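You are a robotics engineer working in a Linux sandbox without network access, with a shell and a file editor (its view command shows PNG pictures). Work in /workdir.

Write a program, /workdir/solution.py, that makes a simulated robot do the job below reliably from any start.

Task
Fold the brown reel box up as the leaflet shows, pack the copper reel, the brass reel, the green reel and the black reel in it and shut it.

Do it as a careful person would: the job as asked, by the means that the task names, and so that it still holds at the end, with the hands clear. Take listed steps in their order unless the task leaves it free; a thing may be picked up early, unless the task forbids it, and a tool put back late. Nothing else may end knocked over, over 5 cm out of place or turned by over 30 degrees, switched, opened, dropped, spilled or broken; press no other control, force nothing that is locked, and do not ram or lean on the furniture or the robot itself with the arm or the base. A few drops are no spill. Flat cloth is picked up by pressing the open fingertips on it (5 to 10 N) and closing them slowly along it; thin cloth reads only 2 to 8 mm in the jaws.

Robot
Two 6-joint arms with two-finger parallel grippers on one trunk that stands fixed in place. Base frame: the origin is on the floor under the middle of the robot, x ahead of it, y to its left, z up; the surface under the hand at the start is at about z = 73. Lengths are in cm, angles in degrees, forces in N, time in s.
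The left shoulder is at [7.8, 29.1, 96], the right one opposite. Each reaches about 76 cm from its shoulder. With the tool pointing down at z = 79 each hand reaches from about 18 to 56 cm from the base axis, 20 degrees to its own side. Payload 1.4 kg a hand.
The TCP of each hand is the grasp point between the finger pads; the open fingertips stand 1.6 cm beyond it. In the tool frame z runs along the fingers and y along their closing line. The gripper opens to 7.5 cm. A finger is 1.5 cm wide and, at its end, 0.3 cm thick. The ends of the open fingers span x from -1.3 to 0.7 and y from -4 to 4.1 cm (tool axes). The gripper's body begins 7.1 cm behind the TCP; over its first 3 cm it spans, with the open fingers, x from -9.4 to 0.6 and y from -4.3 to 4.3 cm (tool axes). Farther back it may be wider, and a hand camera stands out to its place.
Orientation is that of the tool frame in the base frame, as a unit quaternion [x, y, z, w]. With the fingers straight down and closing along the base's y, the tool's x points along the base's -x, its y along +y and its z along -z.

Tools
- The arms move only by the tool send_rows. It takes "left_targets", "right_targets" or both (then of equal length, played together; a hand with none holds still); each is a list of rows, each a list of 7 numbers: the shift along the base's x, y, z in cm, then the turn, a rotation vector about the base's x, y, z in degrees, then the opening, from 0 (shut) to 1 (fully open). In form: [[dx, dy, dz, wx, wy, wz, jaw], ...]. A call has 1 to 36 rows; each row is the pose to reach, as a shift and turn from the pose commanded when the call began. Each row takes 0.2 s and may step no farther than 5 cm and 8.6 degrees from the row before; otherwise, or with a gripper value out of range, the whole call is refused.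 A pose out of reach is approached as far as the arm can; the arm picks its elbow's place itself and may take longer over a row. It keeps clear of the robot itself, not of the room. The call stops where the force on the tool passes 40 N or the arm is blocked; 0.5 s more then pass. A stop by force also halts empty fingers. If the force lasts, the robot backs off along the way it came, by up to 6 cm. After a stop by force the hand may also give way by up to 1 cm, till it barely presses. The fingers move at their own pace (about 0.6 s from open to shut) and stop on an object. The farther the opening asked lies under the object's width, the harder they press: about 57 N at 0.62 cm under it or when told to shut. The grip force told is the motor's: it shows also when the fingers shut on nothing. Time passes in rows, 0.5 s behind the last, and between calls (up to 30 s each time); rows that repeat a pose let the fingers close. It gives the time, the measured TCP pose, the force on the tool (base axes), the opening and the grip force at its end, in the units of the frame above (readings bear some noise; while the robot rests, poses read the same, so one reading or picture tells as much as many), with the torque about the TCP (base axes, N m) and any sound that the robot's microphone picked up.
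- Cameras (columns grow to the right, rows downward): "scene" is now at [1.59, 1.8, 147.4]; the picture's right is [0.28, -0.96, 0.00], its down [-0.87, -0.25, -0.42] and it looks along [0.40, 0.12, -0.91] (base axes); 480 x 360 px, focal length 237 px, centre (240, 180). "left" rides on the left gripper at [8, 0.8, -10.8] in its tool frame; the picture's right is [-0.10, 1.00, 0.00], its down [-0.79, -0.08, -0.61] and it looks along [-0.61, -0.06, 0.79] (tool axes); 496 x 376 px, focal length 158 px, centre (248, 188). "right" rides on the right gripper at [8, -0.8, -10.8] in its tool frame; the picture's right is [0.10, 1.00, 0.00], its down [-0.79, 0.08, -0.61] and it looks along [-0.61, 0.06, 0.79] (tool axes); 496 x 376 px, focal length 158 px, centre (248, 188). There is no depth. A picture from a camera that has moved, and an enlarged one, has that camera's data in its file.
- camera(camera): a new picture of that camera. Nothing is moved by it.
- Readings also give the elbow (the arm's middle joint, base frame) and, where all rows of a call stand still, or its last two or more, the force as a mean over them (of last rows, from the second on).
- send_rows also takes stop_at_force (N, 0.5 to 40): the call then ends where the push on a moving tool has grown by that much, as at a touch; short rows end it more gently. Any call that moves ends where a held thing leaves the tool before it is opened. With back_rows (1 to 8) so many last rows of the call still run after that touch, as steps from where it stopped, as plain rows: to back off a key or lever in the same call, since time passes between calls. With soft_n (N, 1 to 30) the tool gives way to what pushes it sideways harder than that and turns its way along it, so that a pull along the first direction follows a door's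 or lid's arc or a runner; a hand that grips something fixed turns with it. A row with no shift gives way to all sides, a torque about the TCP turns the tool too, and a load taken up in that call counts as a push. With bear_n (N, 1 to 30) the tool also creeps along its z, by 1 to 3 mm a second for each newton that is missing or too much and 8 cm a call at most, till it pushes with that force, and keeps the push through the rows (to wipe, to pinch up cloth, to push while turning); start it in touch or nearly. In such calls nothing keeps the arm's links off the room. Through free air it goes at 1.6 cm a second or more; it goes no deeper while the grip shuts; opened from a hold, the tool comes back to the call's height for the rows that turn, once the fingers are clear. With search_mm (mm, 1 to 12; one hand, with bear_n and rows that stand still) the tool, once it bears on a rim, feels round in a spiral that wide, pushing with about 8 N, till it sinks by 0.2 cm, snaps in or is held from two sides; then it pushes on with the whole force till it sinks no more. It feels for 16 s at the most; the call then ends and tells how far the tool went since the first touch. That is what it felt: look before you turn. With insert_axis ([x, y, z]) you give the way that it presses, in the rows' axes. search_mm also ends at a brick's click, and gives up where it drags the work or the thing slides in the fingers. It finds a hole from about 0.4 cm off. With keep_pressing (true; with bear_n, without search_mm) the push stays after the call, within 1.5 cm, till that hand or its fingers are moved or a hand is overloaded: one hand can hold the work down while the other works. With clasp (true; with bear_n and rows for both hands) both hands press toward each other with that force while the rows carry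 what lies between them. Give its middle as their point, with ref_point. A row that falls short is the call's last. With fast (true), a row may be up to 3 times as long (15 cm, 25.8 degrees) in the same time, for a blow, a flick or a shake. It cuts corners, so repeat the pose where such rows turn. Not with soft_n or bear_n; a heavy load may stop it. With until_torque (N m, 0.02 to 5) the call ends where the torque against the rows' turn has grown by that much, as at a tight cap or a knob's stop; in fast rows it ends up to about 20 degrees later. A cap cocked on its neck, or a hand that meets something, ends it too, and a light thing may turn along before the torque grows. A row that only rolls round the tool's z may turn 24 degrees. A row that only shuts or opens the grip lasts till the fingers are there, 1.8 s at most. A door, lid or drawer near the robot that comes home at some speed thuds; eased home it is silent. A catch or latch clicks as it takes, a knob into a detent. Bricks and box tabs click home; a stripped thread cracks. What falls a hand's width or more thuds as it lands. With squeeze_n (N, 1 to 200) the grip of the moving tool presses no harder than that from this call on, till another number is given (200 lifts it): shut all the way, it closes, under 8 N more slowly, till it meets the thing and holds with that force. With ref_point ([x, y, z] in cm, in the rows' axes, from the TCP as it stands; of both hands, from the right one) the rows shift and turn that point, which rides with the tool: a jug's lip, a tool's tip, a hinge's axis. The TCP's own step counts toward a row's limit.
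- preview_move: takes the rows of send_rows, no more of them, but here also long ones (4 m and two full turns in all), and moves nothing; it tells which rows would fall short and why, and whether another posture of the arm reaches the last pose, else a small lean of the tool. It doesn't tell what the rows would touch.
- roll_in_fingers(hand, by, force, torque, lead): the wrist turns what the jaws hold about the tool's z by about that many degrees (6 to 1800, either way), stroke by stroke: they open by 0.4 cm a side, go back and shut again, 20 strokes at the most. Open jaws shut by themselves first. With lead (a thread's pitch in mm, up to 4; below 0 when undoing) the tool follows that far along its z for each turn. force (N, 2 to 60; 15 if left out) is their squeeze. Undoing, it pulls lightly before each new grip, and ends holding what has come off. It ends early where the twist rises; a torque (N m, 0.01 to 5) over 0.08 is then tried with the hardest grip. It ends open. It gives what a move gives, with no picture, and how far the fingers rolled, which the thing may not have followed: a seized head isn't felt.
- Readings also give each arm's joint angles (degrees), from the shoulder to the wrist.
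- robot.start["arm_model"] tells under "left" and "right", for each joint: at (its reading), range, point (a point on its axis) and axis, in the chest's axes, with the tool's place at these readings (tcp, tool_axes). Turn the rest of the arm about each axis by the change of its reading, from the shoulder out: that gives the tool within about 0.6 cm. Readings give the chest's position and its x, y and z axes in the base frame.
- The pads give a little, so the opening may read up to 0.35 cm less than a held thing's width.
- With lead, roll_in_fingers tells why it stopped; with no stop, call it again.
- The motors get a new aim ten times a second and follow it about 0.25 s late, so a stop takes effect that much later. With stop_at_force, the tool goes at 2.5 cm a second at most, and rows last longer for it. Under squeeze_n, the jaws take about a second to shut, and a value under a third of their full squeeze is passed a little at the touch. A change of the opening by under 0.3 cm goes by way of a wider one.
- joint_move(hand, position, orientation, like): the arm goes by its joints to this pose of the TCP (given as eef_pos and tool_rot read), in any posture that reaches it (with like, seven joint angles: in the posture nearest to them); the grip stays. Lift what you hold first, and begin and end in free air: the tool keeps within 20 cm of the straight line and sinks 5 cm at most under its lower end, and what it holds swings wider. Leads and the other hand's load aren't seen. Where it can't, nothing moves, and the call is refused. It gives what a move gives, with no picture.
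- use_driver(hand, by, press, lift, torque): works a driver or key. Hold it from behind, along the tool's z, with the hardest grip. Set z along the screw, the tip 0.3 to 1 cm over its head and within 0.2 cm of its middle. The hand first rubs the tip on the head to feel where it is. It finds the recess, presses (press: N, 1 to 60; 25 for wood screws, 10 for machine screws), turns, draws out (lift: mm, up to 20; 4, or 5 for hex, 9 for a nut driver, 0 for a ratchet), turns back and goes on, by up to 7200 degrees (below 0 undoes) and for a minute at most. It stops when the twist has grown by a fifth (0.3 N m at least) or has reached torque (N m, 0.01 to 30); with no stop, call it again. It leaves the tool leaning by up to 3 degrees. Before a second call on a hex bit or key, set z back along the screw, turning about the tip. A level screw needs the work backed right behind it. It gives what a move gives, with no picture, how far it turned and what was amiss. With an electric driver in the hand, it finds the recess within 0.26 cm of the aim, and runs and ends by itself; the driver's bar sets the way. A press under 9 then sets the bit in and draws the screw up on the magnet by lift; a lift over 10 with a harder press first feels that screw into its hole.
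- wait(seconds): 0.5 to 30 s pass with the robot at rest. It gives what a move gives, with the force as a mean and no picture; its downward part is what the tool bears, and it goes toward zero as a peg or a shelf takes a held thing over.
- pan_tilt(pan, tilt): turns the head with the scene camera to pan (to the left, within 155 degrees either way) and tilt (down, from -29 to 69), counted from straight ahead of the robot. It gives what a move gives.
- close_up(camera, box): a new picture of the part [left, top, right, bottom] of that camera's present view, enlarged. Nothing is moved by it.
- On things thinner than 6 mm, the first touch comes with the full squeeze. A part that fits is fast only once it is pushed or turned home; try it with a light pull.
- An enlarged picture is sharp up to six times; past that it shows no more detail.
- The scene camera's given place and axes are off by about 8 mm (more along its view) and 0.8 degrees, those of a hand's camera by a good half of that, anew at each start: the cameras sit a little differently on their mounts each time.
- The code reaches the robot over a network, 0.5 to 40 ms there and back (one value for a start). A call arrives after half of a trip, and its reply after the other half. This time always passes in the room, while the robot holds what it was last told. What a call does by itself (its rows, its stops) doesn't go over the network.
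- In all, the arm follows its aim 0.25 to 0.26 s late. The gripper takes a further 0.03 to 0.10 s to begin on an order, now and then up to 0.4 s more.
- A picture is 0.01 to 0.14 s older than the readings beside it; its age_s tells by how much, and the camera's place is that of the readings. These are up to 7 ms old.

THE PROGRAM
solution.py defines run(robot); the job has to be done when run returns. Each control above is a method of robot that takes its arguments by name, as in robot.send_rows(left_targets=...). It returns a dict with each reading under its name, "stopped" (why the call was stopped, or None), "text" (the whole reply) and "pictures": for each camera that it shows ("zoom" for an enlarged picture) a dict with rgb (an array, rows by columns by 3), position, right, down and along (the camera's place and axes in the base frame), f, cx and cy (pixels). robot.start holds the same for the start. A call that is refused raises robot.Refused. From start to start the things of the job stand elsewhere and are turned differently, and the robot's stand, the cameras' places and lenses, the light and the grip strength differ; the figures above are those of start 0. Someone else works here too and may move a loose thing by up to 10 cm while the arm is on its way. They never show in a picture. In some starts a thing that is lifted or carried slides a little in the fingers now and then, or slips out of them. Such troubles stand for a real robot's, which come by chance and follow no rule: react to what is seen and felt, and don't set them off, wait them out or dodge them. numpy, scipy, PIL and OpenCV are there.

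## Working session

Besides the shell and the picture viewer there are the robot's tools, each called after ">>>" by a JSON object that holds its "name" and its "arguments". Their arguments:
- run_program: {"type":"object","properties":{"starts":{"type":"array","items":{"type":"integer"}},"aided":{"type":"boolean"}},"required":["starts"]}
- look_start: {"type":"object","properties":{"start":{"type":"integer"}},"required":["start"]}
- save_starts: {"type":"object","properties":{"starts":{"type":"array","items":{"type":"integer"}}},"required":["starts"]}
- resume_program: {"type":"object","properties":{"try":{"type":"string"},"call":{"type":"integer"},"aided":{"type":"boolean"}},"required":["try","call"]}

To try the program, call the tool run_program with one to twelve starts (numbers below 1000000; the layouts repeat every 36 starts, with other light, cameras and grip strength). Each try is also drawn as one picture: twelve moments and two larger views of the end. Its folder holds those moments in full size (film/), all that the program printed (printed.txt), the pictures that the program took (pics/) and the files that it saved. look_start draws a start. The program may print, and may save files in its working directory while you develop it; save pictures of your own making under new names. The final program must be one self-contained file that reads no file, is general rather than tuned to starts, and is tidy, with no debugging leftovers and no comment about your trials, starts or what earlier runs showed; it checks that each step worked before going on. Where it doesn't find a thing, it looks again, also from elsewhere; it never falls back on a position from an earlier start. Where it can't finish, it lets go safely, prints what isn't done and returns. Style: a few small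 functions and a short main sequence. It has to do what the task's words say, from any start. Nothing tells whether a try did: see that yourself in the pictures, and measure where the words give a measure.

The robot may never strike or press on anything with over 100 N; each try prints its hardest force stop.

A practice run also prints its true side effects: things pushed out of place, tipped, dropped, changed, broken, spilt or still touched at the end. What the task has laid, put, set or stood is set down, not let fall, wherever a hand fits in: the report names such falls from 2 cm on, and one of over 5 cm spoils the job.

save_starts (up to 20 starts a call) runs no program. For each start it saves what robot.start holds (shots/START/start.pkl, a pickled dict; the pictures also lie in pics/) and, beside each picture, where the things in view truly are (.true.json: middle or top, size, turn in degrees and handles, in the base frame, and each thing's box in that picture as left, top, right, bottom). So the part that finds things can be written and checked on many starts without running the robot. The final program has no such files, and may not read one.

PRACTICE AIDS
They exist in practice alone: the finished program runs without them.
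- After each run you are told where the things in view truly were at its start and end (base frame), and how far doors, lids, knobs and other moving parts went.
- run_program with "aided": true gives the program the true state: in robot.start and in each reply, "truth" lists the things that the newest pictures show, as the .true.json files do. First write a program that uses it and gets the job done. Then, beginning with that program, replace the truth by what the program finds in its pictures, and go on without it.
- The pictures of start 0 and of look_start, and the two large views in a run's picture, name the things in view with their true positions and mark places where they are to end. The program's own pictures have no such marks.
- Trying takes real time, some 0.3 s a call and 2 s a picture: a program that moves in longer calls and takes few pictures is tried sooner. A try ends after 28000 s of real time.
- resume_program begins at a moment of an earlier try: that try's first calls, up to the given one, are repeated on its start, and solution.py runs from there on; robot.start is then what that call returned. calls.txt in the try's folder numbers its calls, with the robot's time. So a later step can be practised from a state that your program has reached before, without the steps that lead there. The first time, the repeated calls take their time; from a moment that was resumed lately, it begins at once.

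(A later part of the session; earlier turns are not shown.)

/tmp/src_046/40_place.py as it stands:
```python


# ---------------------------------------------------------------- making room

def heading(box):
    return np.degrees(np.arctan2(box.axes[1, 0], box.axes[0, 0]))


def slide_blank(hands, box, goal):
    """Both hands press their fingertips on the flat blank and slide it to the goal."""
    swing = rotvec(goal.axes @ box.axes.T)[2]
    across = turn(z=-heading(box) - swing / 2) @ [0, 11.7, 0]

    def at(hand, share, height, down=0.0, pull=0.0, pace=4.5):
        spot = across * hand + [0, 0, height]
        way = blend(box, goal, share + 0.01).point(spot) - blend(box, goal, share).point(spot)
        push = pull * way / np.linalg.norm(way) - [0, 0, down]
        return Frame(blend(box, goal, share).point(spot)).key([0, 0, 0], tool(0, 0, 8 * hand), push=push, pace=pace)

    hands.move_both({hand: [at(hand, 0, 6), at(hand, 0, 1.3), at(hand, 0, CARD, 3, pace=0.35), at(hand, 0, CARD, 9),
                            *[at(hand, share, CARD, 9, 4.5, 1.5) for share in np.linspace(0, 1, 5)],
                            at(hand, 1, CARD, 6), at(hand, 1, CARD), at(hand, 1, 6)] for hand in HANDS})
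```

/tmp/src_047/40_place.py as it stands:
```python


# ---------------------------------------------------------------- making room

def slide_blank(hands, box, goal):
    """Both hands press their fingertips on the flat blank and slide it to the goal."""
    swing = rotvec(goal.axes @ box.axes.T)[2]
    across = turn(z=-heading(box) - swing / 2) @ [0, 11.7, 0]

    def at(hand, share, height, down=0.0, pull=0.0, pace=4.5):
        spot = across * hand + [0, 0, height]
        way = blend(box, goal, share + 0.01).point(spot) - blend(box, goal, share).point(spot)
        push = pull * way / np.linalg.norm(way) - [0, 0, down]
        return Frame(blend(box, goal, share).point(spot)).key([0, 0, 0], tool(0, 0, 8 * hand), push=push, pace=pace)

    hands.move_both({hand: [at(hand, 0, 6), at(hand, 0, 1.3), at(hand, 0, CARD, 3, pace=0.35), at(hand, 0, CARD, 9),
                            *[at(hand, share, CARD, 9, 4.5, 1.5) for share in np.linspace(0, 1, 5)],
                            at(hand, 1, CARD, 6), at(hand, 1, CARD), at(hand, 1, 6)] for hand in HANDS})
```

```bash
cd /workdir; cat src/30_eyes.py src/40_place.py
```

```text
# ---------------------------------------------------------------- seeing

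TINTS = {"copper": (0.36, 0.35), "brass": (0.13, 0.7), "green": (-0.5, 0.43), "black": (-0.02, 0.04)}  # log red/green, green/blue
REEL_RADIUS, REEL_HEIGHT = 2.4, 2.0
RING = np.array([(cos(angle), sin(angle)) for angle in range(0, 360, 20)])


def grid(xs, ys, step):
    return np.stack(np.meshgrid(np.arange(*xs, step), np.arange(*ys, step), indexing="ij"), -1)


def improve(misses, numbers, spread, widths):
    """One step toward the numbers, each near 0 by about its spread, that make misses(numbers) small.

    Misses beyond the widths count for little. Gives the numbers, their covariance and the misses left.
    """
    now, step = misses(numbers), np.zeros(len(spread))
    slopes = np.array([misses(numbers + nudge) - now for nudge in np.eye(len(spread)) / 20]).T * 20
    for width in widths:
        weighted = slopes.T / (1 + ((now + slopes @ step) / width) ** 2)
        covariance = np.linalg.inv(weighted @ slopes + np.diag(np.power(spread, -2.0)))
        step = -covariance @ (weighted @ now + numbers / np.square(spread))
    return numbers + step, covariance, misses(numbers + step)


def given_camera(picture):
    return Frame(picture["position"], turn(*rotvec(np.array([picture[axis] for axis in ("right", "down", "along")]).T)))


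class View:
    """A picture, read as if it were thrown on the table from its camera's place."""

    def __init__(self, picture, camera, solids=()):
        self.camera, self.focal, self.centre = camera, picture["f"], np.array([picture["cx"], picture["cy"]])
        self.rgb = cv2.GaussianBlur(np.asarray(picture["rgb"], np.float32), (0, 0), 0.6)
        self.hiding = [self.project(solid) for solid in solids]

    def project(self, points):
        local = self.camera.local(points)
        return self.centre + self.focal * local[..., :2] / np.maximum(local[..., 2:], 0.1)

    def shadow(self, points):
        rays = points - self.camera.origin
        return self.camera.origin[:2] + rays[:, :2] * (TABLE - self.camera.origin[2]) / rays[:, 2:]

    def pixels(self, spots, height=0.0):
        return self.project(np.insert(spots, 2, TABLE + height, axis=-1))

    def colours(self, spots, height=0.0):
        """The colours at spots on a level, NaN outside of the picture."""
        where = np.moveaxis(self.pixels(spots, height)[..., ::-1] - 0.5, -1, 0)
        return np.stack([map_coordinates(self.rgb[..., n], where, order=1, cval=np.nan) for n in range(3)], -1)

    def warmth(self, spots):
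        """High on card, low on the table and on the robot."""
        red, _, blue = np.moveaxis(self.colours(spots), -1, 0)
        return (red - blue) / (red + blue + 20)

    def shows(self, spots):
        inside = np.isfinite(self.warmth(spots))
        return inside & (distance(self.hiding, self.pixels(spots)) > 4)

    def rim(self, solids):
        """The visible outline of the solids: its points as mixtures of their corners, and its normals."""
        shadows = [self.shadow(solid) for solid in solids]
        corners, first, mix, normals = np.vstack(shadows), 0, [], []
        for shadow in shadows:
            hull = ConvexHull(shadow)
            for (a, b), edge in zip(hull.simplices + first, hull.equations):
                count = int(np.linalg.norm(corners[a] - corners[b]) / 0.5)
                rows = np.zeros((count, len(corners)))
                rows[:, a] = (np.arange(count) + 0.5) / max(count, 1)
                rows[:, b] = 1 - rows[:, a]
                mix.append(rows)
                normals += [edge[:2]] * count
            first += len(shadow)
        mix, normals = np.vstack(mix), np.array(normals)
        spots = mix @ corners
        free = (distance(shadows, spots + 0.1 * normals) > 0.05) & (distance(shadows, spots + 0.6 * normals) > 0.1)
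        free &= self.shows(spots)
        return mix[free], normals[free]

    def edges(self, spots, steps, reach):
        """After how many steps outward from each spot the card ends, and whether it does."""
        offsets = np.arange(-reach - 1.5, reach + 1.6, 0.5)
        warmth = self.warmth(spots[:, None] + steps[:, None] * offsets[:, None])
        drop, offsets = np.nan_to_num(warmth[:, :-6] - warmth[:, 6:]), offsets[3:-3]
        best, most = drop.argmax(1)[:, None], drop.max(1, keepdims=True)
        weights = np.maximum(drop - most / 2, 0) * (abs(np.arange(len(offsets)) - best) < 6) + 1e-9
        return weights @ offsets / weights.sum(1), most[:, 0] > max(0.025, 0.3 * np.percentile(np.append(most, 0), 75))

    def fit(self, solids, spread, reach):
        """The numbers with which solids(numbers) fills the card's outline, their covariance and the share that matches."""
        def misses(numbers):
            return ((mix @ self.shadow(np.vstack(solids(numbers))) - spots) * normals * scale).sum(1)[found] - ends[found]

        numbers = np.zeros(len(spread))
        for reach in np.geomspace(reach, 3, 7).round():
            mix, normals = self.rim(solids(numbers))
            spots = mix @ self.shadow(np.vstack(solids(numbers)))
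            scale = np.linalg.norm(self.pixels(spots + 0.1 * normals) - self.pixels(spots), axis=1)[:, None] * 10
            ends, found = self.edges(spots, normals / scale, reach)
            numbers, covariance, left = improve(lambda numbers: misses(numbers) * 3 / reach, numbers, spread, [3, 1.5, 1, 0.7, 0.7])
        return numbers, covariance, np.sum(abs(left) < 1.5) / max(len(found), 60)

    def search(self, box, folds, angles):
        """Roughly where on the table the box's shape is to be seen."""
        spots, patch = grid((10, 85), (-50, 50), 0.5), grid((-32, 32.1), (-32, 32.1), 0.5)
        warmth = self.warmth(spots)
        card = np.where(self.shows(spots), np.clip((warmth - np.nanpercentile(warmth, 20)) / 0.08 - 1, -1, 1), 0)
        best = []
        for angle in heading(box) + np.array(angles):
            turned = on_table(*box.origin[:2], angle)
            off = distance([self.shadow(solid) for solid in box_solids(turned, folds)], patch + box.origin[:2])
            inside, around = off < 0, (off > 0) & (off < 3)
            score = cv2.filter2D(card, -1, inside / inside.sum() - around / around.sum(), borderType=cv2.BORDER_CONSTANT)
            best.append((score.max(), *spots.reshape(-1, 2)[score.argmax()], angle))
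        return on_table(*max(best)[1:])

    def reels(self, area):
        """The round tops of a reel's size within the bounds of some points: how sure, which reel by its tint, and where."""
        spots = grid(*np.c_[area.min(0) - 3, area.max(0) + 3][:2], 0.2)
        shade = np.log(self.colours(spots, REEL_HEIGHT) + 10)
        inner, outer = ([np.roll(shade, -np.round(way * radius / 0.2).astype(int), (0, 1)) for way in RING] for radius in (2.0, 2.8))
        contrast = np.nan_to_num([np.linalg.norm(a - b, axis=-1) for a, b in zip(inner, outer)])
        roundness = cv2.GaussianBlur(np.sort(contrast, axis=0)[1:5].mean(0), (0, 0), 1)
        for peak in map(tuple, np.argwhere((roundness > 0.07) & (roundness == cv2.dilate(roundness, np.ones((27, 27)))))):
            top = np.array([layer[peak] for layer in inner])
            off, name = min((np.linalg.norm(np.diff(np.median(top, axis=0)) + tint), name) for name, tint in TINTS.items())
            merit = roundness[peak] / (np.linalg.norm(top.std(0)) + 0.05) * np.exp(-(off / 0.35) ** 2)
            if merit > (1 if name == "black" else 0.3) and self.shows(spots[peak][None])[0]:
                yield merit, name, spots[peak]

    def bare(self, spots, sample):
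        """How far the table is bare round each spot of a grid; the sample marks spots that show its colour."""
        shade = np.log(self.colours(spots) + 10)
        shade -= np.nanmedian(shade[sample], axis=0)
        plain = (np.ptp(shade, axis=-1) < 0.12) & (abs(shade.mean(-1)) < 0.35) & self.shows(spots)
        return cv2.distanceTransform(cv2.medianBlur(np.pad(plain, 2).astype(np.uint8), 3), cv2.DIST_L2, 5)[2:-2, 2:-2] * np.ptp(spots[:2, 0, 0])


SURVEY = np.array(block((16, 76), (-50, 44), [TABLE]))


class Eyes:
    """Knows where the cameras truly are, where the box stands and how far its panels are folded."""

    def __init__(self, hands):
        self.hands, self.robot = hands, hands.robot
        self.mounts = {camera: Frame([0, 0, 0]) for camera in ("scene", *HANDS)}
        self.box, self.folds = on_table(40, 0), dict.fromkeys(PANELS, 0)
        self.table, self.reels = None, {}
        self.robot.pan_tilt(pan=0, tilt=65)
        picture = self.robot.camera(camera="scene")["pictures"]["scene"]
        self.whole = View(picture, given_camera(picture))

    def place(self, camera, picture):
        """Where the scene camera or that of a hand truly was for a picture."""
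        given = given_camera(picture) @ self.mounts[camera]
        if camera == "scene":
            return given
        arm = self.hands.arms[camera]
        q = arm.joints(picture["reading"])
        return arm.true_pose(q) @ arm.forward(q)[0].inverse() @ given

    def take(self, camera, points=SURVEY):
        """A picture of a hand's camera, or that part of the scene which holds the points."""
        if camera != "scene":
            return {**self.robot.camera(camera=HANDS[camera])["pictures"][HANDS[camera]], "reading": self.hands.reading}
        pixels = self.whole.pixels(self.whole.shadow(points))
        middle, size = (pixels.min(0) + pixels.max(0)) / 2, 2 * self.whole.centre
        half = size * min(((np.ptp(pixels, axis=0) + 20) / size).max(), 1) / 2
        middle = np.clip(middle, half, size - half)
        reply = self.robot.close_up(camera=camera, box=np.r_[middle - half, middle + half].round().astype(int).tolist())
        return {**reply["pictures"]["zoom"], "reading": self.hands.reading}

    def view(self, camera, picture):
        arms = [arm for hand, arm in self.hands.arms.items() if camera in ("scene", hand)]
        solids = [solid for arm in arms for solid in arm.solids(picture["reading"])]
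        return View(picture, self.place(camera, picture), [PLATE, *solids] if camera == "scene" else solids[:4])

    def look(self, camera="scene", points=SURVEY):
        return self.view(camera, self.take(camera, points))

    def survey(self):
        """Looks over the whole table, with the arms out of the way, and notes where the reels lie."""
        self.hands.withdraw(50)
        self.table = self.look()
        self.reels = {name: spot for _, name, spot in sorted(self.table.reels(SURVEY))}

    def match(self, view, box, guess):
        """The share of the outline that matches, the box and its folds, starting from a place and guessed folds."""
        def state(numbers):
            folds = {name: angle + more for (name, angle), more in zip(loose.items(), numbers[3:])}
            return on_table(*box.origin[:2] + numbers[:2], heading(box) + numbers[2]), {**self.folds, **folds}

        loose = {**{name: self.folds[name] for name in ("back", "lid", "flap") if self.folds[name]}, **guess}
        numbers, _, share = view.fit(lambda numbers: box_solids(*state(numbers)), [1.5, 1.5, 5] + [8] * len(loose), 24)
        return share, *state(numbers)

    def locate(self, *guesses):
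        """Finds the box anew. Each guess tells which folds may have changed, and to about what."""
        guesses = guesses or [{}]
        outline = np.vstack([solid for guess in guesses for solid in box_solids(self.box, {**self.folds, **guess})])
        view = self.look("scene", np.r_[outline + [3, 3, 0], outline - [3, 3, 0]])
        matches = [self.match(view, self.box, guess) for guess in guesses]
        if max(match[0] for match in matches) < 0.7:
            view = self.look()
            matches += [self.match(view, view.search(self.box, {**self.folds, **guess}, range(-48, 49, 8)), guess) for guess in guesses]
        share, box, folds = max(matches, key=lambda match: match[0])
        require(share > 0.5, "the box is not to be seen as it should be")
        self.box, self.folds = box, folds
        return box


def sight(eyes, camera, picture):
    """Where a camera stands to the flat blank, and the weight of that sighting. None if it does not show the blank."""
    view = eyes.view(camera, picture)

    def blank(error):
        return view.camera @ Frame(view.camera.origin + error[:3], turn(*error[3:]) @ view.camera.axes).inverse() @ eyes.box

    error, covariance, share = view.fit(lambda error: box_solids(blank(error), {}), [1.5] * 3 + [4] * 3, 30)
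    play = np.diag(np.square([0.1] * 3 + [0.25] * 3)) * (camera != "scene")
    if share > 0.7:
        return camera, picture, blank(error).inverse() @ view.camera, np.linalg.inv(np.linalg.cholesky(covariance + play))


def adjust(eyes, sightings):
    """Sets the joints' offsets, the cameras' mounts and the blank's place so that all sightings agree."""
    def misses(numbers):
        for camera, mount in zip(eyes.mounts, numbers[:18].reshape(3, 6)):
            eyes.mounts[camera] = Frame(mount[:3], turn(*mount[3:]))
        for arm, errors in zip(eyes.hands.arms.values(), numbers[18:36].reshape(2, 9)):
            arm.calibrate(errors[:6], errors[6:])
        eyes.box = on_table(*guess + numbers[36:])
        rows = []
        for camera, picture, relative, weight in sightings:
            seen, believed = eyes.box @ relative, eyes.place(camera, picture)
            rows.append(weight @ np.r_[seen.origin - believed.origin, rotvec(seen.axes @ believed.axes.T)])
        return np.concatenate(rows)

    guess = np.r_[eyes.box.origin[:2], heading(eyes.box)]
    spread = np.r_[0.5, 0.5, 1.2, [0.5] * 3, [0.3, 0.3, 0.5, 0.25, 0.25, 0.25] * 2, [0.4, 0.2, 0.4, 3, 1.6, 1.8, 0.15, 0.15, 0.15] * 2, 20, 20, 40]
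    numbers = np.zeros(len(spread))
    for widths in ([1000], [30, 10], [5, 3, 2.5]):
        numbers = improve(misses, numbers, spread, widths)[0]


VIEWPOINTS = [((33, 15, 12), 5, -10, 5), ((42, 13, 10), -10, 12, 42), ((36, 16, 7), -85, -28, 8),
              ((45, 16, 6), -128, -28, 28), ((38, 18, 11), -130, 10, 12)]


def measure(hands, eyes):
    """Finds the flat blank and uses it as a gauge for the cameras and the arms."""
    eyes.survey()
    eyes.box = eyes.table.search(eyes.box, {}, range(0, 360, 8))
    pictures = [("scene", eyes.take("scene", np.vstack(box_solids(eyes.box, {}))))]
    line = on_table(0, (eyes.box @ MIDDLE).origin[1] * 0.7)
    for (x, y, z), yaw, ahead, outward in VIEWPOINTS:
        hands.move_both({hand: [line.key([x, y * hand, z], tool(yaw * hand, ahead, outward * hand), 7.5)] * 2 for hand in HANDS})
        pictures += [(hand, eyes.take(hand)) for hand in HANDS]
    for _ in range(2):
        sightings = list(filter(None, (sight(eyes, *picture) for picture in pictures)))
        require({camera for camera, *_ in sightings} == set(eyes.mounts), "a camera does not show the blank")
        adjust(eyes, sightings)
    eyes.survey()
    require(np.linalg.norm(eyes.box.origin - eyes.locate().origin) < 0.4, "the blank has moved meanwhile")


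# ---------------------------------------------------------------- the reels

HAND_POINTS = np.vstack([(np.linspace(FINGER_SHAPE[:4], FINGER_SHAPE[4:], 8).reshape(-1, 3) + [0, 3.6, 0]) * [1, side, 1]
                         for side in (1, -1)] + HAND_PARTS)
PLACES = {"copper": (-2.3, -4.2), "brass": (2.6, 4.2), "green": (2.6, -1.9), "black": (-2.3, 1.9)}
PACKING_LEAN = 22


def on_reel(spot, yaw, lean, height=0.0, gap=0.0, pace=4.5):
    """The fingers on a reel, with the hand leaning toward its camera."""
    return on_table(*spot, yaw).key([lean / 70 - 0.3, 0, 0.65 + height], tool(0, -lean), gap, pace=pace)


def grip_at(hands, hand, spot, obstacles, leans):
    """A yaw and a lean with which the hand reaches a reel at the spot and keeps clear of the obstacles, or None."""
    for lean in leans:
        for yaw in sorted(-hand * np.arange(-45, 151, 15), key=abs):
            key = on_reel(spot, yaw, lean)
            pose = Frame(key[TIP], tool(*key[TURN])) @ Frame([0, 0, -1.6])
            if distance([PLATE, *obstacles], pose.point(HAND_POINTS)).min() > 0.8 and all(
                    hands.arms[hand].reaches(Frame([0, 0, height]) @ pose) for height in (6, 0)):
                return yaw, lean


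def obstacles_for(eyes, name):
    ring = np.vstack([np.insert(RING * REEL_RADIUS, 2, height, axis=1) for height in (0, REEL_HEIGHT)])
    return [on_table(*spot).point(ring) for other, spot in eyes.reels.items() if other != name] + [
        solid for solid in box_solids(eyes.box, eyes.folds) if solid[:, 2].max() > TABLE + 1]


def find_reel(hands, eyes, name):
    """Looks for a reel from the head, then from the hands. Gives the hand on its side."""
    eyes.survey()
    for x, y in ((32, 32), (34, 16), (50, 16), (52, 32)):
        if name not in eyes.reels:
            hands.move_both({hand: [WORLD.key([x, y * hand, 20], tool(0, 25 - x), 7.5)] for hand in HANDS})
            seen = sorted(reel for hand in HANDS for reel in eyes.look(hand).reels(SURVEY))
            eyes.reels.update({other: spot for _, other, spot in seen if other == name})
    require(name in eyes.reels, f"the {name} reel is not to be seen")
    return LEFT if eyes.reels[name][1] > (eyes.box @ MIDDLE).origin[1] else RIGHT


def pick_reel(hands, eyes, hand, name, grip):
    """Goes over the reel, looks whether it still lies there, and takes it."""
    spot = eyes.reels[name]
    hands.move(hand, on_reel([spot[0], hand * max(spot[1] * hand, 24)], *grip, 9, 7.2), on_reel(spot, *grip, 6, 7.2))
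    seen = [(np.linalg.norm(place - spot), place) for _, other, place in eyes.look(hand).reels(spot + RING * 11)
            if other == name or np.linalg.norm(place - spot) < 1.5]
    moved, place = min(seen, default=(0, spot))
    require(moved < 1.5, "the reel has been moved")
    spot = (spot + place) / 2
    hands.move(hand, on_reel(spot, *grip, 2.5, 7.2), *[on_reel(spot, *grip, 0, gap, 0.8) for gap in (7.2, 7.2, 5.5, 4.5, 0, 0)],
               on_reel(spot, *grip, 3.2, pace=1.5), squeeze_n=200)
    require(hands.holds(hand, 2 * REEL_RADIUS), "the reel is not in the jaws")


def put_reel(hands, hand, spot, grip, floor):
    """Lowers the reel till it stands, and lets go."""
    hands.move(hand, on_reel(spot, *grip, floor + 2.5, pace=2), on_reel(spot, *grip, floor - 0.2, pace=0.7))
    require(hands.holds(hand, 2 * REEL_RADIUS), "the reel has slipped")
    hands.move(hand, *[on_reel(spot, *grip, floor + height, 2 * REEL_RADIUS + 0.7, 1.5) for height in (0, 0, 0, 0, 7)])
    hands.anchor(hand)


def set_aside(hands, eyes, name, zone):
    """Puts a reel on the nearest bare spot outside of the zone from where it can be packed."""
    hand, spots = find_reel(hands, eyes, name), grid((22, 62), (-46, 44), 0.5)
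    obstacles, off_box = obstacles_for(eyes, name), distance(box_solids(eyes.box, eyes.folds), spots)
    grip = grip_at(hands, hand, eyes.reels[name], obstacles, (PACKING_LEAN, 35, 48))
    require(grip, f"the {name} reel is out of reach")
    room = eyes.table.bare(spots, (off_box > 1) & (off_box < 8))
    free = (room > 3.4) & (distance(zone, spots) > REEL_RADIUS + 1.6) & (abs(spots[..., 0] - 41) < 14)
    cost = np.linalg.norm(spots - eyes.reels[name], axis=-1) - 3 * np.minimum(room, 5)
    for goal in spots[free][cost[free].argsort()][:600:40]:
        release = grip_at(hands, hand, goal, obstacles, grip[1:])
        if release and grip_at(hands, hand, goal, obstacles, [PACKING_LEAN]):
            pick_reel(hands, eyes, hand, name, grip)
            hands.move(hand, on_reel(goal, *release, 3.2, pace=3))
            return put_reel(hands, hand, goal, release, 0)
    raise Missed(f"there is no room for the {name} reel")


def in_box(eyes, name):
    return name in eyes.reels and distance(box_solids(eyes.box, eyes.folds)[:1], eyes.reels[name]) < -1.5


def pack_reel(hands, eyes, name):
    hand = find_reel(hands, eyes, name)
    box = eyes.locate()
    if in_box(eyes, name):
        return
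    grip = grip_at(hands, hand, eyes.reels[name], obstacles_for(eyes, name), [PACKING_LEAN])
    if not grip:
        set_aside(hands, eyes, name, [box.point(ELBOW_ROOM)])
        return pack_reel(hands, eyes, name)
    pick_reel(hands, eyes, hand, name, grip)
    u, v, _ = box.local([*eyes.reels[name], TABLE])
    out, beside, place = box.point([(u, hand * max(v * hand, 17), 0), (0, 18 * hand, 0), (*PLACES[name], 0)])[:, :2]
    level = heading(box), PACKING_LEAN
    hands.move(hand, on_reel(out, *grip, 3.2, pace=3), on_reel(beside, *level, 3.5, pace=3),
               on_reel(beside + (place - beside) / 5, *level, 7, pace=2), on_reel(place, *level, 7, pace=3))
    put_reel(hands, hand, place, level, CARD)
    eyes.survey()
    require(in_box(eyes, name), "the reel is not to be seen in the box")


# ---------------------------------------------------------------- the working place

ELBOW_ROOM = block((-12, 25), (-16, 16), [0])


def slide_way(box, goal, share):
    return blend(box @ MIDDLE, goal @ MIDDLE, share) @ MIDDLE.inverse()


def slide_box(hands, box, goal, apart):
    """Both hands press their fingertips on the card and slide it to the goal."""
    across = turn(z=-heading(slide_way(box, goal, 0.5))) @ [0, apart, 0]

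    def at(hand, share, height, down=0.0, pull=0.0, pace=4.5):
        spot, later = (slide_way(box, goal, share + more).point(across * hand + [0, 0, height]) for more in (0, 0.01))
        push = pull * (later - spot) / np.linalg.norm(later - spot) - [0, 0, down]
        return Frame(spot).key([0, 0, 0], tool(0, min(34 - spot[0], 0), (20 - apart) * hand), push=push, pace=pace)

    hands.move_both({hand: [at(hand, 0, 8), at(hand, 0, 1.3), at(hand, 0, CARD, 3, pace=0.35), at(hand, 0, CARD, 9),
                            *[at(hand, share, CARD, 9, 4.5, 1.5) for share in np.linspace(0, 1, 5)],
                            at(hand, 1, CARD, 6), at(hand, 1, CARD), at(hand, 1, 8)] for hand in HANDS})


def place_box(hands, eyes):
    """Brings the box straight before the robot, where both hands reach it; reels in its way are set aside first."""
    goal = on_table(33.2, np.clip((eyes.locate() @ MIDDLE).origin[1], -5, 4))
    for _ in range(12):
        box = eyes.box
        zone = [goal.point(ELBOW_ROOM)] + [solid for share in np.linspace(0.1, 1, 19)
                                           for solid in box_solids(slide_way(box, goal, share), eyes.folds)]
        in_the_way = [name for name, spot in eyes.reels.items() if distance(zone, spot) < REEL_RADIUS + 0.5]
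        if in_the_way:
            set_aside(hands, eyes, in_the_way[0], zone)
            eyes.survey()
        elif abs(heading(box)) < 5 and all(abs(box.origin - goal.origin) < [0.8, 1.5, 1]):
            return box
        else:
            slide_box(hands, box, slide_way(box, goal, min(1, 45 / abs(heading(box)))), 5 if any(eyes.folds.values()) else 11.7)
        eyes.locate()
    raise Missed("the box does not slide into place")
```

```bash
cd /workdir; cat src/50_fold.py src/60_main.py
```

```text
# ---------------------------------------------------------------- the sides and their ears

def pin_floor(box, hand):
    """Waypoints that set the shut fingertips on the box's floor and hold it down."""
    u, v, axes = -2.5, 3.5 * hand, tool(0, 0, 25 * hand)
    return [box.key([u, v, 8], axes), box.key([u, v, 1.3], axes),
            box.key([u, v, CARD], axes, push=(0, 0, -3), pace=0.35), box.key([u, v, CARD], axes, push=(0, -2 * hand, -14))]


def start_side(hands, box, hand):
    """Lifts a side off the table: one fingertip stands on the floor, the other pad takes the edge up."""
    def standing(height, lean, gap, force, pace=1):
        return box.key([-1, 11.3 * hand, height], tool(0, 0, lean * hand), gap, 0, (0, 0, -force), pace)

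    def rocking(lean, gap, force):
        return box.key([-1, 8.35 * hand, CARD], tool(0, 0, lean * hand), gap, -hand, (0, 0, -force), 1)

    hands.move_both({-hand: [hands.eased(-hand), parked(-hand)], hand: [
        standing(8, 3, 7.4, 0, 4.5), standing(1.2, 3, 7.4, 0, 4.5), standing(0.15, 3.5, 7.4, 3, 0.35),
        standing(0.15, 3.5, 7.4, 18), standing(0.15, 3.5, 6.9, 18), standing(0.15, 3.2, 6.4, 19),
        standing(0.15, 2.6, 6, 20), standing(0.15, 2, 5.6, 20), standing(0.15, 2, 5.6, 20)]}, squeeze_n=15)
    hands.move(hand, rocking(-3, 5.2, 20), rocking(-12, 4.8, 20), rocking(-24, 4.3, 19))
    hands.move(hand, rocking(-14, 4.3, 2))
    hands.move(hand, rocking(-12, 7, 0), standing(4, 0, 7.4, 0, 3), squeeze_n=200)
    hands.anchor(hand)


def raise_side(hands, box, hand):
    """Slips the shut fingers under the lifted side and folds it well past upright."""
    def at(out, height, inward=0.0, up=0.0, pace=1.2):
        return box.key([-1, (SIDE + out) * hand, height], tool(0, -5, 12 * hand), push=(0, -inward * hand, up), pace=pace)

    def arc(angle, force, radius=3.9):
        return at(radius * cos(angle) + 0.5 * sin(angle), 0.15 + radius * sin(angle), force * sin(angle), force * cos(angle))

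    hands.move_both({hand: [at(6.5, 4, pace=4), at(6.5, 1.2, pace=4), at(6.5, 0.25)], -hand: pin_floor(box, -hand)})
    hands.move(hand, at(5.2, 0.25, 3), at(4.9, 0.6, 7), at(4.2, 1.8, 6, 2), arc(60, 4), arc(90, 4), arc(115, 4),
               arc(140, 5), arc(150, 10, 4.3))
    hands.wait(5)
    hands.move(hand, arc(140, 3), arc(100, 0), at(3, 5, pace=3))


def fold_side(hands, eyes, hand):
    side, box = ("side", hand), place_box(hands, eyes)
    if eyes.folds[side] < 20:
        start_side(hands, box, hand)
        box = eyes.locate({side: 8})
    raise_side(hands, box, hand)
    hands.withdraw()
    eyes.locate(*[{side: angle, ("ear", hand, -1): -angle / 8, ("ear", hand, 1): -angle / 8} for angle in (82, 50, 5)])
    require(eyes.folds[side] > 76, "the side does not stand")


def roll_ear(hands, box, hand, end):
    """Grips the ear at the front (-1) or back (+1) end of a side and rolls it well past square."""
    most, dwell = (153, 5) if end > 0 else (142, 1.5)

    def at(angle, gap, height=2.8):
        bearing = -hand * (angle if end > 0 else 180 - angle)
        axes = turn(z=np.clip(bearing, -most, most)) @ tool(0, -33 * (end < 0))
        side = box @ Frame([EAR * end, SIDE * hand, 0.15], turn(x=-2 * hand))
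        return side.key([3.4 * cos(bearing), 3.4 * sin(bearing), height], axes, gap, pace=3)

    hands.move(hand, at(-10, 5, 7), at(-10, 5), at(5 - 5 * end, 2), *[at(15 - 15 * end, 0)] * 2)
    hands.move(hand, *[at(angle, 0) for angle in np.linspace(45, most, 5)])
    require(hands.holds(hand, CARD), "the ear is not in the jaws")
    hands.wait(dwell)
    hands.move(hand, at(most - 5, 1), at(130, 1.6), at(108, 2.5, 4), at(95, 3, 7))


def fold_ears(hands, eyes, hand):
    hands.move(-hand, *pin_floor(place_box(hands, eyes), -hand))
    for end in (-1, 1):
        if eyes.folds["ear", hand, end] < 60:
            roll_ear(hands, eyes.locate(), hand, end)
            eyes.folds["ear", hand, end] = 82
    hands.withdraw()


# ---------------------------------------------------------------- the front wall

def on_side(box, tip=0, gap=0, height=2.4, down=0, back=0, lean=8):
    """The left hand's grip on the left side of the tray, which is tipped back by so much."""
    side = panel_frame(box, ("side", LEFT), {"floor": tip, ("side", LEFT): -lean})
    return side.key([3.2, SIDE, height], tool(0, -22), gap, push=(-back, 0, -down) @ side.axes, pace=3)


def at_front(box, u, height, ahead=0.0, up=0.0, gap=0.0, lean=-10, tip=0, pace=1.5):
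    """The tip of the right hand's farther finger at the front wall."""
    floor = panel_frame(box, "floor", {"floor": tip})
    return floor.key([u, -2.5, height], turn(y=-tip) @ tool(90, lean, -28), gap, -1, (ahead, 0, up), pace)


def on_front(box, hand, height=1.5, gap=0.0, down=0.0):
    """A hand's grip on the finished front wall."""
    return box.key([-6.3, 2.5 * hand, height], tool(-90 * hand, 0, 28 * hand), gap, push=(0, 0, -down))


def tip_tray(hands, box):
    """The left hand grips the left side and tips the tray back, so that the front comes off the table."""
    hands.move_both({LEFT: [on_side(box, 0, 4, 8), on_side(box, 0, 4), *[on_side(box)] * 3],
                     RIGHT: [box.key([-9, -20, 16], tool(90, 0, -20))]})
    require(hands.holds(LEFT, CARD), "the side is not in the jaws")
    hands.move(LEFT, *[on_side(box, tip, down=3) for tip in (10, 25, 45)])


def lift_front(hands, box):
    """The right hand gets behind the front wall and keeps it up while the tray comes down again."""
    def behind(angle, tip):
        return at_front(box, FRONT - 8.8 * cos(angle) - 0.5, 0.15 + 8.8 * sin(angle), 2.5 * sin(angle), 2.5 * cos(angle), tip=tip)

    hands.move(RIGHT, box.key([-12.5, -12, 20], tool(90, -10, -20)), at_front(box, -13, 20, pace=4), at_front(box, -12.5, 15, pace=3))
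    hands.move_both({LEFT: [*[on_side(box, tip, down=5, back=2) for tip in (45, 45, 30, 15, 0)],
                            on_side(box, -1.5, down=11, back=1.5, lean=0)],
                     RIGHT: [behind(15, 45), behind(35, 45), behind(55, 30), behind(70, 15), behind(82, 0)]})


def roll_front(hands, box):
    """The right hand strokes the inner wall over the ears and down."""
    at = partial(at_front, box)
    hands.move(RIGHT, at(-5.7, 8, 7, -2), at(-4.3, 7, 8, -5, 2), at(-3.3, 5.5, 6, -9, 5), at(-3.6, 4, 2, -11, 4.5, -5),
               at(-4.4, 2.2, 0, -9, 3.5, 0), at(-5.3, 1.7, 0, -7, 2, 0), *[at(-6.3, 1.5, 0, -3, 0, 0)] * 3)
    hands.move(LEFT, on_side(box, lean=0))
    hands.let_go(LEFT, 2.5, 6)


def press_front(hands, box):
    """The left hand presses on the wall's top and the right one squeezes it, so that the tabs click home."""
    def at(height, down=0.0, pace=4.5):
        return box.key([-6.2, 6.5, height], tool(-25, 10, 25), push=(0, 0, -down), pace=pace)

    hands.move(RIGHT, *[on_front(box, RIGHT)] * 3, squeeze_n=10)
    hands.move(LEFT, at(9), at(6.6), at(5.5, 3, 0.4), at(5.4, 15))
    hands.move(LEFT, at(5.4, 27))
    hands.move(RIGHT, *[on_front(box, RIGHT)] * 2, squeeze_n=200)
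    hands.move(LEFT, at(5.5), at(9))


def fold_front(hands, eyes):
    tip_tray(hands, place_box(hands, eyes))
    box = eyes.box
    eyes.locate(*[{"floor": tip, "back": tip} for tip in (42, 20, 0)])
    tip = eyes.folds["floor"]
    eyes.box, eyes.folds["floor"], eyes.folds["back"] = box, 0, 12
    require(tip > 33, "the tray has not tipped")
    lift_front(hands, box)
    roll_front(hands, box)
    eyes.folds.update({name: 90 for name in PANELS if name in ("front", "top", "inner") or name[0] in ("side", "ear")})
    press_front(hands, eyes.locate())
    require(hands.holds(RIGHT, DOUBLE_WALL), "the inner wall is not down")


# ---------------------------------------------------------------- the back wall and the lid's panels

def hold_front(hands, eyes, hand, x):
    """The hand takes the front wall, unless it holds it, and slides the box to that distance from the robot."""
    if not hands.holds(hand, DOUBLE_WALL):
        hands.withdraw()
        at = partial(on_front, eyes.locate(), hand)
        hands.move(hand, at(9, 5), at(gap=5), at(gap=2), at(), at())
    hands.move(hand, on_front(on_table(x, np.clip(eyes.box.origin[1], -5, 4)), hand, down=2))
    require(hands.holds(hand, DOUBLE_WALL), "the front wall is not in the jaws")
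    return eyes.locate()


def raise_back(hands, eyes, hand, edge, most):
    """The shut fingers get under the lid's edge and lift it round till the back wall has taken its crease."""
    def at(angle, v, force=0.0, pace=2.0):
        tip = box.local(panel_frame(box, "lid", {"back": min(angle, 90), "lid": max(angle - 90, 0)}).point([19.5, v * hand, -0.4]))
        push = force * np.array([-sin(angle), -hand * max(cos(angle), 0) / 2, cos(angle)])
        return box.key(tip, tool(0, 0, 54 * hand), push=push, pace=pace)

    box, v = hold_front(hands, eyes, -hand, 31), edge - 2.5
    hands.move(hand, at(40, edge + 4, pace=4), at(7, edge + 2, pace=4), at(7, v),
               *[at(angle, v, 3) for angle in np.linspace(20, most, 6)])
    hands.wait(2)
    hands.move(hand, at(90, v, pace=3), at(52, v, pace=3), at(52, edge + 3, pace=3))
    eyes.locate({"back": 42, "lid": 12}, {"back": 15, "lid": 5})
    require(eyes.folds["back"] + eyes.folds["lid"] > 38, "the back wall has not come up")


def at_crease(box, hand, name, folds):
    """Gives waypoints on the flap or a wing, by how far the lid is still raised and the panel folded."""
    hinge, outward, slant = ([FLAP, 4 * hand, 0.15], 0, 42) if name == "flap" else ([18.4, WING * hand, 0.15], 90, 30)

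    def at(raised, fold, gap, roll=None, radius=3.0, finger=0, force=0.0, down=0.0, pace=3.0):
        lid = panel_frame(box, "lid", {part: folds[part] * raised for part in ("back", "lid")})
        axes = turn(y=90 - (fold if roll is None else roll)) @ tool(-90 * hand, 0, slant * hand)
        push = (-force * sin(fold), 0, force * cos(fold) - down)
        crease = lid @ Frame(hinge, turn(z=outward * hand))
        return crease.key([radius * cos(fold), 0, radius * sin(fold)], axes, gap, finger * hand, push, pace)

    return at


def grip_panel(hands, hand, at):
    hands.move(hand, at(1, 22, 6, 42, 7, pace=4.5), at(1, -15, 6, 38), at(1, 5, 2.5, 38), *[at(1, 38, 0)] * 2)


def fold_flap(hands, eyes):
    """Rolls the flap only just past square: its spring has to hold the lid shut."""
    raise_back(hands, eyes, LEFT, 13, 128)
    at = at_crease(eyes.box, LEFT, "flap", eyes.folds)
    grip_panel(hands, LEFT, at)
    require(hands.holds(LEFT, CARD), "the flap is not in the jaws")
    hands.move(LEFT, at(0.6, 70, 0), at(0.25, 90, 0, down=1), at(0, 103, 0, down=2), at(0.15, 85, 0), at(0.3, 70, 3, 80),
               at(0.3, 75, 5, 85, 10, pace=4))
    eyes.folds.update(back=16, lid=6, flap=50)


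def fold_wing(hands, eyes, hand):
    """Grips a wing, lays the lid on the table, rolls the wing over and presses it flat."""
    def pressing(fold, gap, roll, force):
        return at(0, fold, gap, roll, 3.1, 1, force)

    at = at_crease(hold_front(hands, eyes, -hand, 31), hand, "wing", eyes.folds)
    grip_panel(hands, hand, at)
    hands.move(hand, at(0.6, 70, 0), at(0.25, 100, 0, down=1), at(0, 122, 0, down=2))
    hands.move(hand, pressing(130, 1, 114, 7), pressing(155, 2.5, 105, 8), pressing(168, 3, 96, 12))
    hands.wait(1)
    hands.move(hand, pressing(155, 4, 95, 3), pressing(115, 6, 95, 1), at(0, 110, 6, 100, 14, 1, pace=4), parked(hand))
    eyes.locate(*[{("wing", hand): angle} for angle in (90, 55, 10)])
    require(eyes.folds["wing", hand] > 80, "the wing does not stand")


def stand_lid(hands, eyes):
    """Raises the back wall again and moves the box to where the reels can be put in."""
    raise_back(hands, eyes, RIGHT, 8.8, 104)
    hands.move(RIGHT, parked(RIGHT))
    hold_front(hands, eyes, LEFT, 36)
    hands.withdraw()


# ---------------------------------------------------------------- shutting the lid

def turn_box(hands, box, goal):
    """The left hand takes the front wall and slides the box round to the goal."""
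    def at(place, height=2.9, gap=0.0, down=0.0):
        return place.key([-6.3, 1, height], tool(-90), gap, push=(0, 0, -down))

    hands.move(LEFT, at(box, 9, 5), at(box, gap=4), at(box, gap=2), *[at(box)] * 2)
    require(hands.holds(LEFT, DOUBLE_WALL), "the front wall is not in the jaws")
    hands.move(LEFT, *[at(blend(box, goal, share), down=2) for share in np.linspace(0, 1, 5)], at(goal))
    hands.let_go(LEFT, 3.5, 6)


def from_behind(box, u, height, ahead=0.0, down=0.0, pace=2.0):
    """Both tips of the open left hand, which leans back over the lid."""
    return box.key([u, 0, height], tool(180, 48), 7.4, push=(-ahead, 0, -down), pace=pace)


def before_front(box, u, height, ahead=0.0, down=0.0, gap=0.0, lean=45, pace=3.0):
    """The tip of the right hand's inner finger at the front of the box."""
    return box.key([u, 0, height], tool(-90, -lean), gap, 1, (ahead, 0, -down), pace)


def lower_lid(hands, box):
    """The right hand stands against the front wall; the left one brings the lid over."""
    at = partial(from_behind, box)
    hands.move(LEFT, box.key([2, 0, 19], tool(-120, 10), 7.4), box.key([20, 0, 20], tool(180, 35), 7.4))
    hands.move_both({RIGHT: [before_front(box, -8.5, 9), before_front(box, -8.5, 3.5), before_front(box, -6.9, 3.5)],
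                     LEFT: [at(23, 17, pace=4), at(22, 11, pace=4)]})
    hands.move(LEFT, at(15.5, 13.2, 1.5), at(8, 14.5, 2), at(3.3, 12, 2.5, 1.2, 1.5), at(1.7, 9, 1.5, 3.2, 1.2))


def tuck_flap(hands, box):
    """One right fingertip takes over the lid, the other one folds the flap behind the front wall; the left hand backs the box."""
    def at(u, *way, **how):
        return before_front(box, u + deeper, *way, **how)

    deeper = 0.0
    hands.move(RIGHT, at(-11, 4.5), at(-10, 14.5, lean=35), at(-2, 14.5, gap=5, lean=10), at(-2, 10.6, 0, 2, 5, 5, pace=1))
    hands.move(LEFT, *[from_behind(box, *spot, pace=3) for spot in ((3, 9.3), (8.7, 7), (8.7, 3.8), (7.5, 3.8))])
    hands.move_both({RIGHT: [at(-1.9, 10.8, 4, 2.5, 3.5, 38, pace=1)], LEFT: [from_behind(box, 7.5, 3.8, 1.5)]})
    for span in (9.3, 8.8, 8.3):
        deeper += box.local(hands.tip(LEFT))[0] - box.local(hands.tip(RIGHT))[0] - span
        hands.move(RIGHT, at(-1.9, 10.8, 4, 2.5, 3.5, 38, pace=0.5), at(-2.5, 8.2, 4.5, 3, 3.5, 39, pace=0.5))
        if box.local(hands.tip(RIGHT))[2] < 8.8:
            break
        hands.move(RIGHT, at(-1.9, 10.8, 4, 2.5, 3.5, 38, pace=1))
    deeper /= 2
    hands.move_both({RIGHT: [at(-3.3, 7.1, 0, 4, 4.2, 15, pace=1.5), at(-3.4, 5.2, 0, 8, 4.7, 2, pace=1)],
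                     LEFT: [from_behind(box, 7.5, 3.8)]})
    hands.wait(6)


def shut_lid(hands, eyes):
    """Turns the box's hinge to the left, so that each hand has an end of it, and shuts the lid."""
    goal = on_table(36, -2, 98)
    turn_box(hands, eyes.locate(), goal)
    eyes.box = goal
    lower_lid(hands, eyes.locate())
    tuck_flap(hands, eyes.box)
    hands.withdraw()
    hands.wait(2)
    eyes.locate({"back": 90, "lid": 90, "flap": 90}, {"back": 85, "lid": 55, "flap": 60}, {})
    require(eyes.folds["back"] + eyes.folds["lid"] > 172, "the lid stands open")


# ---------------------------------------------------------------- the job

STEPS = [("find the blank", measure),
         *[(f"fold the {name} side up", partial(fold_side, hand=hand)) for hand, name in HANDS.items()],
         *[(f"fold the {name} ears in", partial(fold_ears, hand=hand)) for hand, name in HANDS.items()],
         ("fold the front wall over the ears", fold_front),
         ("raise the back wall and fold the flap", fold_flap),
         *[(f"fold the {name} wing", partial(fold_wing, hand=hand)) for hand, name in HANDS.items()],
         ("stand the lid up", stand_lid),
         *[(f"pack the {name} reel", partial(pack_reel, name=name)) for name in PLACES],
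         ("shut the lid", shut_lid)]


def attempt(hands, eyes, what, step):
    """Tries a step a few times; after each miss both hands let go. Tells whether it worked."""
    for _ in range(5):
        try:
            step(hands, eyes)
            return True
        except Missed as trouble:
            print(f"Could not {what}: {trouble}.")
            hands.retreat()
    return False


def run(robot):
    hands = Hands(robot)
    eyes = Eyes(hands)
    for index, (what, step) in enumerate(STEPS):
        if not attempt(hands, eyes, what, step):
            print("Not done:", "; ".join(what for what, _ in STEPS[index:]))
            return
    print("The box is folded, packed and shut.")
```

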